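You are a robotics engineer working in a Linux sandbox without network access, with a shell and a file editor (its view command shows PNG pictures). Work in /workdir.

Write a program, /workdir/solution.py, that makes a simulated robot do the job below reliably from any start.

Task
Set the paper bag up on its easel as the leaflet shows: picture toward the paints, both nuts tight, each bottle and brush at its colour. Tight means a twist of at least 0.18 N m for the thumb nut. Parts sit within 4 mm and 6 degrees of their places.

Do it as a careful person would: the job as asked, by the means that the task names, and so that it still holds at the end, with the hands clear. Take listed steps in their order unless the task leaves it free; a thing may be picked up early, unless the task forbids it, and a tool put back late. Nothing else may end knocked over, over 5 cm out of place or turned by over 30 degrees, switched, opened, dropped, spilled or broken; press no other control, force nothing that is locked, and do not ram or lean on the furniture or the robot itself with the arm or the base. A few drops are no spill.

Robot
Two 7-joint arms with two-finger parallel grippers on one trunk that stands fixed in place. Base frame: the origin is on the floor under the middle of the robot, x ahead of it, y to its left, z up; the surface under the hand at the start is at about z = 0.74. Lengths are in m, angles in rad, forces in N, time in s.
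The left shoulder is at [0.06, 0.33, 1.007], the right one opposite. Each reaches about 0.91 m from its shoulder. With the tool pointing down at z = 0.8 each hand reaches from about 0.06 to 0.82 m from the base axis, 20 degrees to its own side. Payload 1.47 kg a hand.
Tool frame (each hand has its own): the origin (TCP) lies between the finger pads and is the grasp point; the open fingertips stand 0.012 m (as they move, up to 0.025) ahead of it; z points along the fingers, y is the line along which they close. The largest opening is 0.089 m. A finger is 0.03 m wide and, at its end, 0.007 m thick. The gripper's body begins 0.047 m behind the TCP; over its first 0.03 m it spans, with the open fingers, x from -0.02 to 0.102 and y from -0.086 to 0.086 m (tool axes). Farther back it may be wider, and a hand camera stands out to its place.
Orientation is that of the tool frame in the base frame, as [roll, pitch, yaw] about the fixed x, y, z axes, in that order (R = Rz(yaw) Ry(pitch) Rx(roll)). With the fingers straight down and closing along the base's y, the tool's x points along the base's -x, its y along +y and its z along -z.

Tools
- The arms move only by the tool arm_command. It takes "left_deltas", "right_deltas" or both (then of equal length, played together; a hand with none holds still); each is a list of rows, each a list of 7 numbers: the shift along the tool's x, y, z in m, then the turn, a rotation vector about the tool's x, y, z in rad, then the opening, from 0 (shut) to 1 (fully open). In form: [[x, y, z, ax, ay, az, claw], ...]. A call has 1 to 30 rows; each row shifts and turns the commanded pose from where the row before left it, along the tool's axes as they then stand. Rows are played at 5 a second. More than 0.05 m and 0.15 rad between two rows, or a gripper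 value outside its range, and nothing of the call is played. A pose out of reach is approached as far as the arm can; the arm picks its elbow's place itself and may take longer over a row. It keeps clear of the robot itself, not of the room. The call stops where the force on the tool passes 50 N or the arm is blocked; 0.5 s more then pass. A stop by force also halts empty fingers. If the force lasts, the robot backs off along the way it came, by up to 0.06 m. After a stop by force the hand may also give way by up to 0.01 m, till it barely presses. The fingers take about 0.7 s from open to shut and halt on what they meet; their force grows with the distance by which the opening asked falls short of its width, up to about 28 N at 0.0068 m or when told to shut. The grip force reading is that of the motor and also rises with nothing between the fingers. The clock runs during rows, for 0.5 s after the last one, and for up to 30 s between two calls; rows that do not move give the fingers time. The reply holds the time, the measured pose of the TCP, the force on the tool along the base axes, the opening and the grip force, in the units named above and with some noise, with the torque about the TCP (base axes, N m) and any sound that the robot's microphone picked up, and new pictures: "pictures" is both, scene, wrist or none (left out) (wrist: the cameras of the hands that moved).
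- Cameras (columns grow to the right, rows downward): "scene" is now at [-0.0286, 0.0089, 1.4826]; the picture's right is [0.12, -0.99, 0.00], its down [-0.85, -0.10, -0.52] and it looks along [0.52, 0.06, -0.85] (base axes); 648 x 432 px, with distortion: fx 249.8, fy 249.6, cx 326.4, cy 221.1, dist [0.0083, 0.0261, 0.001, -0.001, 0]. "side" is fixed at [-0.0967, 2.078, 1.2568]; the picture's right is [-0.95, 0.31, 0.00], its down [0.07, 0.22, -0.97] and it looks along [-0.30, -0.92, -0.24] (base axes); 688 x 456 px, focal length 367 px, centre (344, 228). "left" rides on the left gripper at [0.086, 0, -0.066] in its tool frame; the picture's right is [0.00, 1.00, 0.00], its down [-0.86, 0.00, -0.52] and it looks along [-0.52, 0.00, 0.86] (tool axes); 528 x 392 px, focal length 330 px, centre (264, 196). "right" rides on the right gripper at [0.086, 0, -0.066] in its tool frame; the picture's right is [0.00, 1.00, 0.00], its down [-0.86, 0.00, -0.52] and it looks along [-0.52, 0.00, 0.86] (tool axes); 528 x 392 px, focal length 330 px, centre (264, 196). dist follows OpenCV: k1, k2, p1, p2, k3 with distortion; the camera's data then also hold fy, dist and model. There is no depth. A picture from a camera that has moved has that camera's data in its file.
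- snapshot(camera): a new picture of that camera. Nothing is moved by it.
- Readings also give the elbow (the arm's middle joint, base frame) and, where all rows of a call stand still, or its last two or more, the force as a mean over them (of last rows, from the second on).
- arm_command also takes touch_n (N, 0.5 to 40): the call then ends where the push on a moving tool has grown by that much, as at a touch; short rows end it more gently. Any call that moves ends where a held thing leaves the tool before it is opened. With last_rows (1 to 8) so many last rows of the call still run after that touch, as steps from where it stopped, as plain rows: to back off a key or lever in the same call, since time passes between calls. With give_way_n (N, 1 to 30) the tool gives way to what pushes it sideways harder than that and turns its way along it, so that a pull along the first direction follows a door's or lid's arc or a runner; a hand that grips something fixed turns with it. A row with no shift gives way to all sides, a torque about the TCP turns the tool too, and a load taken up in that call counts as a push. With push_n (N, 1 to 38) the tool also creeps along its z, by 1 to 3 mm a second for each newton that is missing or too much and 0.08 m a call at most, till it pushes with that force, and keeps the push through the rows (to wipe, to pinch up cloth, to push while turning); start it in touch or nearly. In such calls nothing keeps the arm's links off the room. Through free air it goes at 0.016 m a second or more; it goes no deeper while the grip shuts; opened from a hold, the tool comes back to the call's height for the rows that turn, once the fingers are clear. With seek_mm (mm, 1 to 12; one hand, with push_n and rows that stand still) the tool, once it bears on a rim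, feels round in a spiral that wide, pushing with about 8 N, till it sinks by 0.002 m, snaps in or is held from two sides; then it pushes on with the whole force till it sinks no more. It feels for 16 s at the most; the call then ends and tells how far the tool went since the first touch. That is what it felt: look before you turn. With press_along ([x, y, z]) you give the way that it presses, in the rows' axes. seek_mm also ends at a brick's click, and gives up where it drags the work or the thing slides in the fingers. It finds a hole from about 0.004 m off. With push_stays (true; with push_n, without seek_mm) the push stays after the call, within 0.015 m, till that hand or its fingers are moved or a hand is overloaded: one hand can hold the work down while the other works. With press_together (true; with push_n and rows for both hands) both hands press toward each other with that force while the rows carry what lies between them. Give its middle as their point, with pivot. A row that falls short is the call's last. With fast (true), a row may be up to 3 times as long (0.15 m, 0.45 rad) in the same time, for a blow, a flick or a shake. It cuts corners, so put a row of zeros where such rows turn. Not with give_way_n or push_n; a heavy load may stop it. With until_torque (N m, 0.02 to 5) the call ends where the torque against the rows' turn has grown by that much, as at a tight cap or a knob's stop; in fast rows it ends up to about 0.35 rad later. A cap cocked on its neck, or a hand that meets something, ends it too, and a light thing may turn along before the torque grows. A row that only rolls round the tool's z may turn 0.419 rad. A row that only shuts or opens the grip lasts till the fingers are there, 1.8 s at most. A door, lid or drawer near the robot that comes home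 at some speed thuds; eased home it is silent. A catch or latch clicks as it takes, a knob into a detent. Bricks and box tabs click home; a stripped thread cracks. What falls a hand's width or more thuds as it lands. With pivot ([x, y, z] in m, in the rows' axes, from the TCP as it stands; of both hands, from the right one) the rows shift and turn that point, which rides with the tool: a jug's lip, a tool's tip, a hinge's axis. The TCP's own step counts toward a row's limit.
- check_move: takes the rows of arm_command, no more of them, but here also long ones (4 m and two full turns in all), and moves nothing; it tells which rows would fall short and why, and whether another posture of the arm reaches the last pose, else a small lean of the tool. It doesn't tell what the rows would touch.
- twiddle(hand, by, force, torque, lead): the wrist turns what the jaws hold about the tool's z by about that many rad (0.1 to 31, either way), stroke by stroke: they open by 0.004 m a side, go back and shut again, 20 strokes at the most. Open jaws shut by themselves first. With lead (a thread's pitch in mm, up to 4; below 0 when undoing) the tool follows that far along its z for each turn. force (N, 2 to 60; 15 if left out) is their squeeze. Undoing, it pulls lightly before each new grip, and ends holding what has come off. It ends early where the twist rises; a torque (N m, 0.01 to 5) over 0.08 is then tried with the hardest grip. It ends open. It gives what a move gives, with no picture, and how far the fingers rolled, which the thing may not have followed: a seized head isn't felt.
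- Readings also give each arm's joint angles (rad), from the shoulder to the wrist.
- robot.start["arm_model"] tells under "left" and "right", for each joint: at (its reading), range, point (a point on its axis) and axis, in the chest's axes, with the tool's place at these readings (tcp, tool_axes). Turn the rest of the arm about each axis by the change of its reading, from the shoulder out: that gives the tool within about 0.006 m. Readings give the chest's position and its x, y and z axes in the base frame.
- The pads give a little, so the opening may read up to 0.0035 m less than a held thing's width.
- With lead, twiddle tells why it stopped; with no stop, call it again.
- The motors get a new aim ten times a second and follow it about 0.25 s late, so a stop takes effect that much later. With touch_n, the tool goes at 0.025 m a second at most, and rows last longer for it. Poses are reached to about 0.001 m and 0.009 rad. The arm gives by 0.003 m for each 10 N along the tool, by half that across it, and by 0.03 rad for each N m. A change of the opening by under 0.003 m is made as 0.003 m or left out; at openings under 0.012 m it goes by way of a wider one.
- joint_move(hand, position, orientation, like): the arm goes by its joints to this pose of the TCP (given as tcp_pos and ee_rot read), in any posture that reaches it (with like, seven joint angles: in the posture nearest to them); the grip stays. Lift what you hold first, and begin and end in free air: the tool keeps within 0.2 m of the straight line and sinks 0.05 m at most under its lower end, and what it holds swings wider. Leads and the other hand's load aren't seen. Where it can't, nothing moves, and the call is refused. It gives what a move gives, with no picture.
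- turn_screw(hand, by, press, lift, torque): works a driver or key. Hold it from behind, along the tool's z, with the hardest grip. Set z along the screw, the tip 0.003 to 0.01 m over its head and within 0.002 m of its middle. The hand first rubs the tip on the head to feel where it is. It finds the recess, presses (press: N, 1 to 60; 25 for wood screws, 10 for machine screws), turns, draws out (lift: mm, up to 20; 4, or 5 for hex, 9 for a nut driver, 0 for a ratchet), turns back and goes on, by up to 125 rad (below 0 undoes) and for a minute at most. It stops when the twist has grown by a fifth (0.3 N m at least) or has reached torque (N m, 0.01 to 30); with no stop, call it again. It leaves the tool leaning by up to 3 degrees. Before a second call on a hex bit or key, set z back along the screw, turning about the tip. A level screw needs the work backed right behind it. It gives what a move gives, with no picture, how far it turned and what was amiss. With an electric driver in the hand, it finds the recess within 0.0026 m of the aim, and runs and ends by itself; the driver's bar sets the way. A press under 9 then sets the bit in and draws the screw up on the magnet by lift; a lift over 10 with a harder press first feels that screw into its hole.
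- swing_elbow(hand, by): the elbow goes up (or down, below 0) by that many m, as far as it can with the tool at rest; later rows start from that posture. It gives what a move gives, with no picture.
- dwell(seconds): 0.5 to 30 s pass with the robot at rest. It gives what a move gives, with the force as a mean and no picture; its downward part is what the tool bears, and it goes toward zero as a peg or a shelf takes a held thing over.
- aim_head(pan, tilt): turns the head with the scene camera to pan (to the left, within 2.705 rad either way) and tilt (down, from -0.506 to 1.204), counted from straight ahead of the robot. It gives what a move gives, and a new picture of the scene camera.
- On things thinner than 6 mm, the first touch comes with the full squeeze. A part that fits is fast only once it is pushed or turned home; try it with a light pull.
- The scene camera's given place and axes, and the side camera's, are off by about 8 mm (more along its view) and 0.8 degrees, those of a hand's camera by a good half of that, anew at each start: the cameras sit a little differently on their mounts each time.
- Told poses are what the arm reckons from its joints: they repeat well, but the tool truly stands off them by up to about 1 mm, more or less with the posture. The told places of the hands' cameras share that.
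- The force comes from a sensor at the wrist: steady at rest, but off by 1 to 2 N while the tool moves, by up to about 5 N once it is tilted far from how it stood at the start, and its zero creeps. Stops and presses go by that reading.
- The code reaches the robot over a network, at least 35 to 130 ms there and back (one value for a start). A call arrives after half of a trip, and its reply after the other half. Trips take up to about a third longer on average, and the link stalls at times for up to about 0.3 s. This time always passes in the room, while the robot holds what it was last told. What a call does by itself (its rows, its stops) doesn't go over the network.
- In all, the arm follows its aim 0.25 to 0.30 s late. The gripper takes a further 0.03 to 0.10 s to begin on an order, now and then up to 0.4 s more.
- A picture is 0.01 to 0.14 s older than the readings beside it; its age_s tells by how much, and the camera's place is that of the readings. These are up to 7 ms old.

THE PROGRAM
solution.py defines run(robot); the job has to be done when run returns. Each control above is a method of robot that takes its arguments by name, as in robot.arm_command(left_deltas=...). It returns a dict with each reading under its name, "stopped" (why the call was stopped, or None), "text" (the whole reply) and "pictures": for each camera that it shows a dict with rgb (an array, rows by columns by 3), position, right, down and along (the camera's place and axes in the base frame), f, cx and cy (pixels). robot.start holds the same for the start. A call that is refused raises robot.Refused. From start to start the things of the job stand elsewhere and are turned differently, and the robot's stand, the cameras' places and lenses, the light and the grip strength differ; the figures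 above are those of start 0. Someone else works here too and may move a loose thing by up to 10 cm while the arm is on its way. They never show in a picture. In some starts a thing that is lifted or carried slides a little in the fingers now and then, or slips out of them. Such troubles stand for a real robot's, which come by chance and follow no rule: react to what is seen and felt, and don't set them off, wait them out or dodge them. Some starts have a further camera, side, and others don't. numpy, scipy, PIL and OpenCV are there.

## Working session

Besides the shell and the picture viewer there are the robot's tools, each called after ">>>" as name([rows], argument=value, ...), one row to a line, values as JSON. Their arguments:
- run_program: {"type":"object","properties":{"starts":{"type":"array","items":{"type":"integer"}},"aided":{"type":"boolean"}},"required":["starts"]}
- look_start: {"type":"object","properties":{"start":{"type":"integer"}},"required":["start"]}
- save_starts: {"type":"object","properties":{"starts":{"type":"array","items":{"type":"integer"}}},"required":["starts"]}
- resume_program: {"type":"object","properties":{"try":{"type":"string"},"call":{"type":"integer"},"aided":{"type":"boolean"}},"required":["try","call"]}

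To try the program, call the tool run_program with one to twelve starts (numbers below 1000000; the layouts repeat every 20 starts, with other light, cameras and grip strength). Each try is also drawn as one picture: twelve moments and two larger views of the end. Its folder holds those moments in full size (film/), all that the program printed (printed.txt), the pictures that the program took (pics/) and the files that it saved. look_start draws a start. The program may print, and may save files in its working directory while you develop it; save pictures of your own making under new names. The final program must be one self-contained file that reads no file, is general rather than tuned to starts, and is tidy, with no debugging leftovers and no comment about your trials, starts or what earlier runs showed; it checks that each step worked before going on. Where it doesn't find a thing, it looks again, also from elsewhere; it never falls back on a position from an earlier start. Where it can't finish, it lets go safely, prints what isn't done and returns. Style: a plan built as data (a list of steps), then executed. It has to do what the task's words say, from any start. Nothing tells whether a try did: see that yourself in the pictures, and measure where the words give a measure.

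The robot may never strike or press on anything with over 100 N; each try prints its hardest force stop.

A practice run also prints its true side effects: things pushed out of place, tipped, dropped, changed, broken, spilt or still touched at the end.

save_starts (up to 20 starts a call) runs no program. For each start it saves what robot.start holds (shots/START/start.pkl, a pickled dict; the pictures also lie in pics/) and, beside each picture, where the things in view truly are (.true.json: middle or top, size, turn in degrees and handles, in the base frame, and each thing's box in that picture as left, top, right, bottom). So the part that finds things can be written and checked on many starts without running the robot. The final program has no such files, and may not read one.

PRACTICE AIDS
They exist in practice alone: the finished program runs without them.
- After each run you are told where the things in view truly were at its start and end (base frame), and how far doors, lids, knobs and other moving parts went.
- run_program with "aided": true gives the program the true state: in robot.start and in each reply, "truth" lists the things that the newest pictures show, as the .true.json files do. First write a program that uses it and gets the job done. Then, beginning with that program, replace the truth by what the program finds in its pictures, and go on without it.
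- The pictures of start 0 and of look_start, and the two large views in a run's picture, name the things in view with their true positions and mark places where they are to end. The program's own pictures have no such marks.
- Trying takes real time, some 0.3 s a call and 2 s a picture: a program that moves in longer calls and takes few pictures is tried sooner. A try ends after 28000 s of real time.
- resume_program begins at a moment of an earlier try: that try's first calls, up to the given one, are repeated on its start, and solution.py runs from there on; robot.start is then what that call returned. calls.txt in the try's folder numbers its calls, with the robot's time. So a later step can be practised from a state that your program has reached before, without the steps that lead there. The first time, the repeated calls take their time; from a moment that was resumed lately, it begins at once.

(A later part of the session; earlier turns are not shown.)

```bash
cd /workdir && wc -l src/*.py && cat build.sh && cat src/a_geom.py src/b_kit.py
```

```text
   247 src/a_geom.py
   213 src/b_kit.py
   290 src/c_vision.py
   264 src/d_arm.py
   428 src/e_see.py
   482 src/f_job.py
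   128 src/z_debug.py
  2052 total
#!/bin/bash
# build.sh final | dev [extra python line]
cd /workdir; cat src/[a-y]_*.py > solution.py
if [ "$1" != final ]; then cat src/z_debug.py >> solution.py; echo "$2" >> solution.py; fi
python -c "exec(open('solution.py').read())" && wc -l solution.py
"""Sets the paper bag up on its easel as the leaflet shows.

Every part has a small rigid model.  The models are fitted to the hand cameras'
pictures, grips and paths are chosen against them, and each part is seated by
sight and touch and checked afterwards.  Lengths are in mm, angles in degrees,
poses are 4x4 matrices in the robot's base frame.
"""
from contextlib import suppress
from copy import copy
from functools import cache, cached_property
from itertools import accumulate, chain, combinations, cycle, islice, pairwise, product
from types import SimpleNamespace

import cv2
import numpy as np
from numpy.linalg import inv, norm
from scipy.spatial.transform import Rotation

EYE = np.eye(4)
X, Y, Z = np.eye(3)
RANDOM = np.random.default_rng(0)


class Trouble(Exception):
    """A step did not go as planned."""


class NoWay(Trouble):
    """An arm cannot get to where it was to go; it stands in free air."""


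# ------------------------------------------------------------------ geometry

def twist(step):
    """Pose(s) from a shift and a rotation vector, given as six numbers each."""
    step = np.asarray(step, float)
    pose = np.tile(EYE, step.shape[:-1] + (1, 1))
    turns = Rotation.from_rotvec(step[..., 3:].reshape(-1, 3), degrees=True)
    pose[..., :3, :3] = turns.as_matrix().reshape(step.shape[:-1] + (3, 3))
    pose[..., :3, 3] = step[..., :3]
    return pose


def untwist(pose):
    turns = Rotation.from_matrix(pose[..., :3, :3].reshape(-1, 3, 3)).as_rotvec(degrees=True)
    return np.concatenate([pose[..., :3, 3], turns.reshape(pose.shape[:-2] + (3,))], -1)


def shift(x=0.0, y=0.0, z=0.0):
    return twist([x, y, z, 0, 0, 0])


def raised(pose, height):
    return shift(z=height) @ pose


def turn(axis, angle):
    return twist([0, 0, 0, *(axis * angle)])


def rotate(pose, vectors):
    return np.asarray(vectors) @ np.swapaxes(pose[..., :3, :3], -1, -2)


def carry(pose, points):
    return rotate(pose, points) + pose[..., None, :3, 3]


def unit(vectors):
    return vectors / np.maximum(norm(vectors, axis=-1, keepdims=True), 1e-9)


def dot(a, b):
    return np.einsum('...i,...i', a, b)


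def angle_between(a, b):
    return np.degrees(np.arccos(np.clip(dot(unit(a), unit(b)), -1, 1)))


def heading(pose):
    return np.degrees(np.arctan2(pose[1, 0] - pose[0, 1], pose[0, 0] + pose[1, 1]))


def levelled(pose):
    return shift(*pose[:3, 3]) @ turn(Z, heading(pose))


def ring(diameter, sides, at=(0, 0)):
    angles = (np.arange(sides) + 0.5) * 2 * np.pi / sides
    return np.c_[np.cos(angles), np.sin(angles)] * diameter / 2 + at


def oblong(xs, ys):
    return np.array([(xs[0], ys[0]), (xs[1], ys[0]), (xs[1], ys[1]), (xs[0], ys[1])], float)


def span(size, middle=0.0):
    return middle - size / 2, middle + size / 2


def edge(a, b, face, other_face=None, smooth=False):
    """Samples along an edge: point, step, both faces' normals, and if it shows as an outline only."""
    a, b = np.asarray(a, float), np.asarray(b, float)
    count = max(1, round(norm(b - a) / 3))
    points = a + (np.arange(count)[:, None] + 0.5) / count * (b - a)
    rest = np.r_[(b - a) / count, face, face if other_face is None else other_face, smooth]
    return np.c_[points, np.tile(rest, (count, 1))]


def loop(outline, z, face=Z, frame=EYE):
    """Edge samples round a hole or a mark in a flat face."""
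    corners = carry(frame, np.c_[outline, np.full(len(outline), z)])
    return np.vstack([edge(a, b, rotate(frame, face)) for a, b in zip(corners, np.roll(corners, -1, 0))])


def band(diameter, z):
    """Edge samples round a drum, where its colour changes."""
    corners = ring(diameter, 24)
    return np.vstack([edge((*a, z), (*b, z), unit(np.r_[a + b, 0])) for a, b in zip(corners, np.roll(corners, -1, 0))])


class Prism:
    """A convex solid: an outline drawn out along frame's z, with its planes, edges and painted skin."""

    def __init__(self, outline, zs, colour=None, drawn=True, smooth=False, rims=True, taper=1, frame=EYE):
        self.colour, self.drawn = colour, drawn
        low, high = (carry(frame, np.c_[outline * scale, np.full(len(outline), z)]) for z, scale in zip(zs, (1, taper)))
        self.corners, up = np.vstack([low, high]), frame[:3, 2]
        sides = np.roll(low, -1, 0) - low
        normals = unit(np.cross(sides, up))
        faces = np.vstack([normals[np.linspace(0, len(low), 8, endpoint=False).astype(int)], up, -up])
        self.planes = np.c_[faces, -(self.corners @ faces.T).max(0)]
        self.planes[:8, 3] *= 0.965 if smooth else 1
        edges, self.patches = [], []
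        for a, b, side, normal, before in zip(low, high, sides, normals, np.roll(normals, 1, 0)):
            edges.append(edge(a, b, normal, before, smooth))
            self.patches.append((a, side, b - a, normal, 1))
            for corner, step, middle, out in ((a, side, low.mean(0), -up), (b, side * taper, high.mean(0), up)):
                edges += [edge(corner, corner + step, normal, out)] * rims
                self.patches.append((middle, corner - middle, corner + step - middle, out, 0.5))
        self.edges = np.vstack(edges)

    def skin(self, count):
        """Evenly scattered surface samples: point, normal, area."""
        areas = np.array([share * norm(np.cross(u, v)) for _, u, v, _, share in self.patches])
        rows = []
        for k, i in enumerate(np.searchsorted(np.cumsum(areas), (np.arange(count) + 0.5) / count * areas.sum())):
            a, u, v, normal, share = self.patches[i]
            s, t = (0.5 + k * np.array([0.7549, 0.5698])) % 1
            if share < 1 and s + t > 1:
                s, t = 1 - s, 1 - t
            rows.append(np.r_[a + s * u + t * v, normal, areas.sum() / count])
        return np.array(rows)


def box(xs, ys, zs, colour=None, drawn=True):
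    return Prism(oblong(xs, ys), zs, colour, drawn=drawn)


def drum(diameter, zs, colour=None, **looks):
    return Prism(ring(diameter, 24), zs, colour, smooth=True, **looks)


class Shape:
    """Prisms that make up one rigid thing, with the further edges and the paint on their faces."""

    def __init__(self, prisms, lines=(), paint=()):
        self.planes = np.array([prism.planes for prism in prisms])
        self.corners = np.vstack([prism.corners for prism in prisms])
        self.middle = (self.corners.min(0) + self.corners.max(0)) / 2
        self.rims = np.vstack([prism.edges[::3, :3] for prism in prisms] + [self.corners])
        self.edges = np.vstack([np.zeros((0, 13)), *lines])
        self.skins = [(coat.colour, coat.skin(40)) for coat in paint]
        for k, prism in enumerate(prisms):
            others, edges = np.delete(self.planes, k, 0), prism.edges
            for out, back in ((6, 9), (9, 6)):
                beside = edges[:, :3] + 0.3 * edges[:, out:out + 3] - 0.1 * edges[:, back:back + 3]
                edges = edges[(gaps(others, beside) > 0).all(-1)]
            if prism.drawn:
                self.edges = np.vstack([self.edges, edges])
            if prism.colour:
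                skin = prism.skin(120 // len(prisms) + 30)
                self.skins.append((prism.colour, skin[(gaps(others, skin[:, :3] + 0.3 * skin[:, 3:6]) > 0).all(-1)]))


def gaps(planes, points):
    """How far each point is outside each solid."""
    flat, widest = points.reshape(-1, 3), -np.inf
    for face in np.swapaxes(planes, 0, 1):
        widest = np.maximum(widest, flat @ face[:, :3].T + face[:, 3])
    return widest.reshape(points.shape[:-1] + (len(planes),))


def clearance(balls, radii, planes):
    """The least distance to the solids, for each set of balls; anything over 60 counts as 60."""
    least = np.full(len(balls), 60.0)
    for first in range(0, len(balls), 24):
        some = balls[first:first + 24]
        bounds = np.array(list(product(*zip(some.min((0, 1)), some.max((0, 1))))))
        near = planes[(planes[..., :3] @ bounds.T + planes[..., 3:]).min(-1).max(-1) < 60 + radii.max()]
        if len(near):
            apart = gaps(near.astype(np.float32), some.astype(np.float32)).min(-1) - radii
            least[first:first + 24] = np.minimum(apart.min(-1), 60)
    return least


def entry(planes, origin, points):
    """The share of the way from origin to each point at which it first enters a solid from outside."""
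    first = np.full(len(points), np.inf)
    for solid in planes:
        start = solid[:, :3] @ origin + solid[:, 3]
        if start.max() < 0:
            continue
        rate = solid[:, :3] @ (points - origin).T + 1e-9
        shares = -start[:, None] / rate
        enter = np.where(rate < 0, shares, 0).max(0)
        first = np.where((enter < np.where(rate > 0, shares, np.inf).min(0)) & (enter < first), enter, first)
    return first


class Body:
    """A shape at a pose, which rides on its parent if it has one.  local is None while it is not found."""

    def __init__(self, shape, local=None, parent=None):
        self.shape, self.local, self.parent = shape, local, parent

    @property
    def pose(self):
        return self.local if self.parent is None else self.parent.pose @ self.local

    def put(self, pose, parent=None):
        self.local, self.parent = pose if parent is None else inv(parent.pose) @ pose, parent

    @property
    def planes(self):
        return self.shape.planes @ inv(self.pose)

    @property
    def middle(self):
        return carry(self.pose, self.shape.middle)[0]


def planes_of(bodies):
    return np.concatenate([np.zeros((0, 10, 4))] + [body.planes for body in bodies])


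# ------------------------------------------------------------------ the hand

DOWN = np.diag([-1.0, 1, -1, 1])
LENS = shift(86, 0, -66) @ turn(Y, -31.2) @ turn(Z, 90)
WIDE_OPEN = 89


def fingertip(opening):
    """How far the fingertips stand ahead of the tool's point."""
    return np.sqrt(55 ** 2 - (opening / 2 - 9) ** 2) - 29.9


@cache
def hand(opening):
    """The gripper as boxes, and the same filled with balls for measuring clearances."""
    tip, pad = fingertip(opening), opening / 2
    finger = [(15, 0, 6.5, -14, 0), (15, 0, 13, -48, -14), (15, 3, 23, -68, -42), (8, 15, 45, -92, -58)]
    boxes = [((-x, x), sorted([side * (pad + inner), side * (pad + outer)]), (tip + back, tip + front))
             for x, inner, outer, back, front in finger for side in (1, -1)]
    boxes += [(span(46), span(100), (-80, -47)), (span(74), span(104), (-150, -80)),
              ((-60, -37), span(40), (-120, -80)), ((72, 114), span(28), (-100, -60)),
              ((37, 85), span(12), (-135, -90)), (span(84), span(84), (-290, -150))]
    balls = []
    for limits in np.array(boxes, float):
        sizes = limits[:, 1] - limits[:, 0]
        radius = min(sizes.min() / 2, 25)
        counts = np.ceil((sizes - 2 * radius) / max(1.3 * radius, 7)).astype(int) + 1
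        steps = [np.linspace(low + radius, high - radius, count) for (low, high), count in zip(limits, counts)]
        balls += [(*centre, radius) for centre in product(*steps)] + [(*corner, 0) for corner in product(*limits)]
    return SimpleNamespace(shape=Shape([box(*limits, drawn=False) for limits in boxes]), balls=np.array(balls))


def hand_clearance(tools, opening, planes, step=1):
    balls = hand(round(opening)).balls[::step]
    return clearance(carry(tools, balls[:, :3]), balls[:, 3], planes)


def grips_on(shape, width, spots, yaws, pitches, depths, sides=(0,), play=8, lying=False):
    """The ways to hold a shape: the tool's pose in its frame, the jaws' width, their play, and a cost.

    depths tell how far the fingertips go past a spot; for a lying shape, how far their lowest corner goes below it.
    """
    ways = np.array(list(product(range(len(spots)), yaws, pitches, depths, sides)), float)
    spot, none = np.array(spots, float)[ways[:, 0].astype(int)], np.zeros(len(ways))
    if lying:
        slant = np.radians(ways[:, 2])
        ways[:, 3] = (ways[:, 3] - abs((15 - ways[:, 4] * np.sign(slant)) * np.cos(slant))) / abs(np.sin(slant))
    tools = (twist(np.c_[spot, none, none, ways[:, 1]]) @ twist(np.c_[none, none, none, none, -ways[:, 2], none])
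             @ DOWN @ twist(np.c_[ways[:, 4], none, ways[:, 3] - fingertip(width), none, none, none]))
    pad = np.array(list(product(np.arange(-14, 15, 2), [width / 2 - 1], fingertip(width) - np.arange(0.5, 38, 1))))
    area = 2.0 * (gaps(shape.planes, carry(tools, pad)).min(-1) < 0).sum(-1)
    fit = (area >= (8 if lying else 40)) & (hand_clearance(tools, width + 2 * play, shape.planes) > min(play, 4) - 1)
    cost = 120 / area.clip(25, 200) + norm(spot[:, :2], axis=1) / 60 + abs(ways[:, 4]) / 20 + 4 / play + lying
    return [SimpleNamespace(tool=tool, width=width, play=play, cost=price, lying=lying)
            for tool, price in zip(tools[fit], cost[fit])]


# ------------------------------------------------------------------- the kit
# Each thing has its origin in the middle of its underside, x to the back of the easel and y to the left.

TABLE_HEIGHT, BOARD_THICKNESS, RACK_TOP, RACK_FLOOR = 740, 9, 22, 4
BASE_TOP, WELL_FLOOR, POST_X, POST_Y, WELL_X = 30, 10, 35, 73.5, -35
POST_HEIGHT, STUD_HEIGHT, BAR_THICKNESS, NUT_HEIGHT, NUT_RISE = 191, 21, 10, 14, 6
POST_TOP = WELL_FLOOR + POST_HEIGHT
WELLS = {'red': (100, 33.4, (190, 60, 50)), 'green': (40, 33.4, (60, 110, 75)),
         'black': (-55, 13, (60, 60, 60)), 'blue': (-105, 13, (70, 100, 180))}
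FACING_FRONT, LYING, TIPPING = turn(Y, -90), turn(Y, 90), [EYE, turn(Y, 30), turn(Y, -30)]
ALL_ROUND, PITCHES, STEEP = range(0, 360, 30), range(-80, 81, 10), [*range(-90, -39, 10), *range(40, 91, 10)]

BASE_OUTLINE = oblong(span(140), span(270))
BASE_HOLES = [(outline, (110, 80, 50)) for outline in
              [oblong(span(24.8, POST_X), span(24.8, y)) for y in (POST_Y, -POST_Y)]
              + [ring(size, 24, (WELL_X, y)) for y, size, _ in WELLS.values()]]
BASE_MARKS = [(oblong(span(7.9, -62.6), span(23.4, y)), rgb) for y, _, rgb in WELLS.values()]
BASE = Shape([Prism(BASE_OUTLINE, (0, BASE_TOP))], [loop(outline, BASE_TOP) for outline, _ in BASE_HOLES + BASE_MARKS])

BOARD = Shape([box(span(330, -20), span(820), (-BOARD_THICKNESS, 0))])
RACKS = Shape([box(span(50, -35), span(180, 280), (0, RACK_TOP)), box(span(60, 70), span(220, 280), (0, RACK_TOP)),
               box(span(40, 70), span(150, -275), (0, RACK_TOP))],
              [loop(hole, RACK_TOP) for hole in [oblong(span(25, -35), span(25, y)) for y in (235, 325)]
               + [oblong(span(7, 70), span(135, 280)), ring(13, 12, (70, -235)), ring(13, 12, (70, -315))]])
TABLE = Shape([box((-235, 600), span(2000), (-99, -BOARD_THICKNESS), drawn=False)])
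KEEP_OUT = [Shape([box(*limits, drawn=False)]) for limits in
            [((185, 600), (-600, 150), (-9, 270)), ((-20, 600), (465, 900), (-9, 115)),
             ((270, 600), span(2000), (-9, 999)), (span(3000), (-999, -660), (-9, 999))]]
WORK_AREA = Shape([box((-240, 185), (-640, 500), (-15, 260), drawn=False), box((185, 300), (-640, 500), (-15, 45), drawn=False)])
UNKNOWN_ROOM = Shape([box((200, 999), span(2000), (0, 990), drawn=False), box(span(2000), (-999, -560), (0, 2000), drawn=False)])
UNSURVEYED = Shape([box((-235, 185), span(1000), (0, 110), drawn=False)])


class Kind:
    """A kind of part and the ways to hold it.

    rests: how it may come to lie; spares: how it may be put down; yaws: the turns about z that leave it alike;
    flips: whether it has no top; lookalikes: the turns after which it looks much the same without being so.
    """

    def __init__(self, shape, grips, colour, rests, spares, yaws=(0, 180), flips=False, lookalikes=()):
        self.shape, self.grips, self.colour, self.rests, self.spares = shape, grips, colour, np.array(rests), spares
        self.yaws, self.flips, self.round, self.lookalikes = yaws, flips, yaws is ALL_ROUND, lookalikes
        self.size = np.ptp(shape.corners, axis=0)


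@cache
def upright():
    half, groove, top = 11.8, 3.4, POST_HEIGHT
    shape = Shape([box((-half, -groove), span(2 * half), (0, top), 'pine'), box((groove, half), span(2 * half), (0, top), 'pine'),
                   box(span(2 * groove), span(12), (20, top), drawn=False), box(span(2 * groove), span(2 * half), (0, 20)),
                   drum(6, (top, top + STUD_HEIGHT))])
    grips = grips_on(shape, 24, [(0, 0, 175), (0, 0, 150), (0, 0, 110)], range(0, 360, 90), PITCHES, [18])
    for play in (8, 3):
        grips += grips_on(shape, 24, [(0, 0, z) for z in range(175, 0, -31)], range(0, 360, 90), STEEP, [9], play=play, lying=True)
    ends, lying = shift(z=top) @ turn(Y, 180), [LYING @ turn(Z, roll) for roll in range(0, 360, 90)]
    return Kind(shape, grips, 'pine', [EYE, *lying[:2]], lying, lookalikes=[turn(Z, 90), ends, ends @ turn(Z, 90)])


@cache
def bag():
    handle = [(170, -29.5), (190, -29.5), (205, -23), (214, -8), (214, 8), (205, 23), (190, 29.5), (170, 29.5)]
    shape = Shape([box(span(4.8), span(132.6), (0, 170)), Prism(np.array(handle), span(5), drawn=False, frame=FACING_FRONT)],
                  [loop(oblong((10, 160), span(119.6)), 2.4, frame=FACING_FRONT)],
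                  [box((-2.4, -2.3), ys, zs, colour) for colour, ys, zs in
                   [('pine', span(132), (0, 10)), ('blue', span(119), (10, 20)), ('pine', span(132), (160, 170))]
                   + [(colour, span(6.4, side * y), (10, 160)) for side in (1, -1) for colour, y in (('pine', 63), ('blue', 56.6))]])
    grips = grips_on(shape, 5, [(0, y, 165) for y in (-30, 0, 30)], (90, 270), PITCHES, [14])
    by_handle = grips_on(shape, 5, [(0, y, 204) for y in (-12, 0, 12)], (90, 270), range(-80, 81, 5), [12, 20])
    for grip in by_handle:
        grip.cost += 2.5
    for play in (8, 3):
        grips += grips_on(shape, 59, [(0, 0, 188)], (0, 180), (-90, -82, 82, 90), [1], play=play, lying=True)
    lying = [LYING, FACING_FRONT]
    return Kind(shape, grips + by_handle, 'blue', [EYE, *lying], lying, yaws=(0,), lookalikes=[turn(Z, 180)])


@cache
def bar():
    zs = 0, BAR_THICKNESS
    shape = Shape([box(xs, span(77), zs, 'teal') for xs in ((-13.9, -6), (6, 13.9))]
                  + [box(span(27.8), ys, zs, 'teal') for ys in ((-98, -38.5), (38.5, 98))],
                  [loop(ring(7.8, 12, (0, y)), z, face) for y in (POST_Y, -POST_Y) for z, face in zip(zs, (-Z, Z))])
    pitches, depths = range(-50, 51, 10), np.arange(-12, 4, 1.5)
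    grips = grips_on(shape, 28, [(0, y, 5) for y in (-50, -25, 0, 25, 50)], (90, 270), pitches, depths)
    by_rail = grips_on(shape, 8, [(-10, 0, 5), (10, 0, 5)], (90, 270), pitches, depths, play=2.6)
    return Kind(shape, grips + by_rail, 'teal', [EYE, LYING], TIPPING, flips=True)


@cache
def nut():
    zs = 0, NUT_HEIGHT
    shape = Shape([drum(27.6, zs, 'ochre')], [loop(ring(6.7, 12), z, face) for z, face in zip(zs, (-Z, Z))])
    grips = grips_on(shape, 27, [(0, 0, 7)], ALL_ROUND, range(-60, 61, 10), (-2, 0.5, 3, 5.2), (-7, 0, 7), play=7)
    grips += grips_on(shape, 27, [(0, 0, 7)], (0, 180), STEEP, (3, 7), play=7, lying=True)
    return Kind(shape, grips, 'ochre', [EYE, turn(Y, 45), LYING], TIPPING, yaws=ALL_ROUND, flips=True)


@cache
def bottle(colour):
    size, stripes = 31.7, (1.5, 5.3, 24.3, 40.6, 63.8, 68)
    shape = Shape([drum(25.2, (77.2, 99.8), 'white'), drum(size, (68, 77.2), colour, rims=False, taper=0.86),
                   drum(29, (0, 1.5), drawn=False)]
                  + [drum(size, zs, paint, rims=False) for zs, paint in zip(pairwise(stripes), cycle((colour, 'black')))],
                  [band(size, z) for z in stripes[:-1]] + [band(25.2, 77.6)])
    grips = (grips_on(shape, 25, [(0, 0, 90)], ALL_ROUND, range(-30, 31, 10), [8])
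             + grips_on(shape, size, [(0, 0, 60)], ALL_ROUND, PITCHES, [10, 14]))
    grips += grips_on(shape, size, [(0, 0, z) for z in (60, 45, 30, 15)], (0, 180), STEEP, [7], (-7, 0, 7), play=3, lying=True)
    return Kind(shape, grips, colour, [EYE, LYING], [EYE, LYING], yaws=ALL_ROUND)


@cache
def brush(colour):
    shape = Shape([drum(11.4, (0, 85), colour), drum(11.4, (85, 103.5), colour, rims=False, taper=0.91),
                   drum(10.3, (103.5, 129.5), rims=False, taper=0.91), drum(10, (129.5, 150), drawn=False)],
                  [band(10.4, 103.5), band(9.4, 129.3)])
    grips = grips_on(shape, 11.4, [(0, 0, 100), (0, 0, 85)], ALL_ROUND, PITCHES, [4, 10])
    for play in (8, 3):
        grips += grips_on(shape, 11.4, [(0, 0, z) for z in range(110, 0, -20)], (0, 180), STEEP, [4], play=play, lying=True)
    return Kind(shape, grips, colour, [EYE, LYING], [LYING], yaws=ALL_ROUND, lookalikes=[shift(z=150) @ turn(Y, 180)])


class Part(Body):
    """A part with its place on the base, the heights over that at which it enters and is clear, and its racks."""

    def __init__(self, name, sort, place, depth, clear, racks=(), slide=20):
        super().__init__(sort.shape)
        self.name, self.kind, self.place, self.depth, self.clear = name, sort, shift(*place), depth, clear
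        self.racks, self.slide = [shift(*rack, RACK_FLOOR) for rack in racks], slide
        self.seated = self.tight = self.jammed = False
        self.hold = self.last_seen = None
        self.failed_grips, self.mistaken = [], []

    def lose(self):
        if self.local is not None:
            self.last_seen = self.middle
        self.seated = self.tight = self.jammed = False
        self.put(None)


def kit():
    well, groove = BASE_TOP - WELL_FLOOR, POST_TOP - BASE_TOP
    nut_z, stud = POST_TOP + BAR_THICKNESS + NUT_RISE, STUD_HEIGHT - BAR_THICKNESS - NUT_RISE
    parts = [Part('right upright', upright(), (POST_X, -POST_Y, WELL_FLOOR), well, well + 14, [(-35, 235), (-35, 325)]),
             Part('left upright', upright(), (POST_X, POST_Y, WELL_FLOOR), well, well + 14, [(-35, 325), (-35, 235)]),
             Part('bag', bag(), (POST_X, 0, BASE_TOP), groove, groove + STUD_HEIGHT + 10, [(71, 280)], slide=8),
             Part('bar', bar(), (POST_X, 0, POST_TOP), STUD_HEIGHT, 53),
             Part('left nut', nut(), (POST_X, POST_Y, nut_z), stud, stud + 14),
             Part('right nut', nut(), (POST_X, -POST_Y, nut_z), stud, stud + 14)]
    parts += [Part(f'{colour} bottle', bottle(colour), (WELL_X, WELLS[colour][0], WELL_FLOOR), well, well + 14)
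              for colour in ('red', 'green')]
    parts += [Part(f'{colour} brush', brush(colour), (WELL_X, WELLS[colour][0], WELL_FLOOR), well, well + 14,
                   [(70, y) for y in ys]) for colour, ys in (('black', (-315, -235)), ('blue', (-235, -315)))]
    return {part.name: part for part in parts}
```

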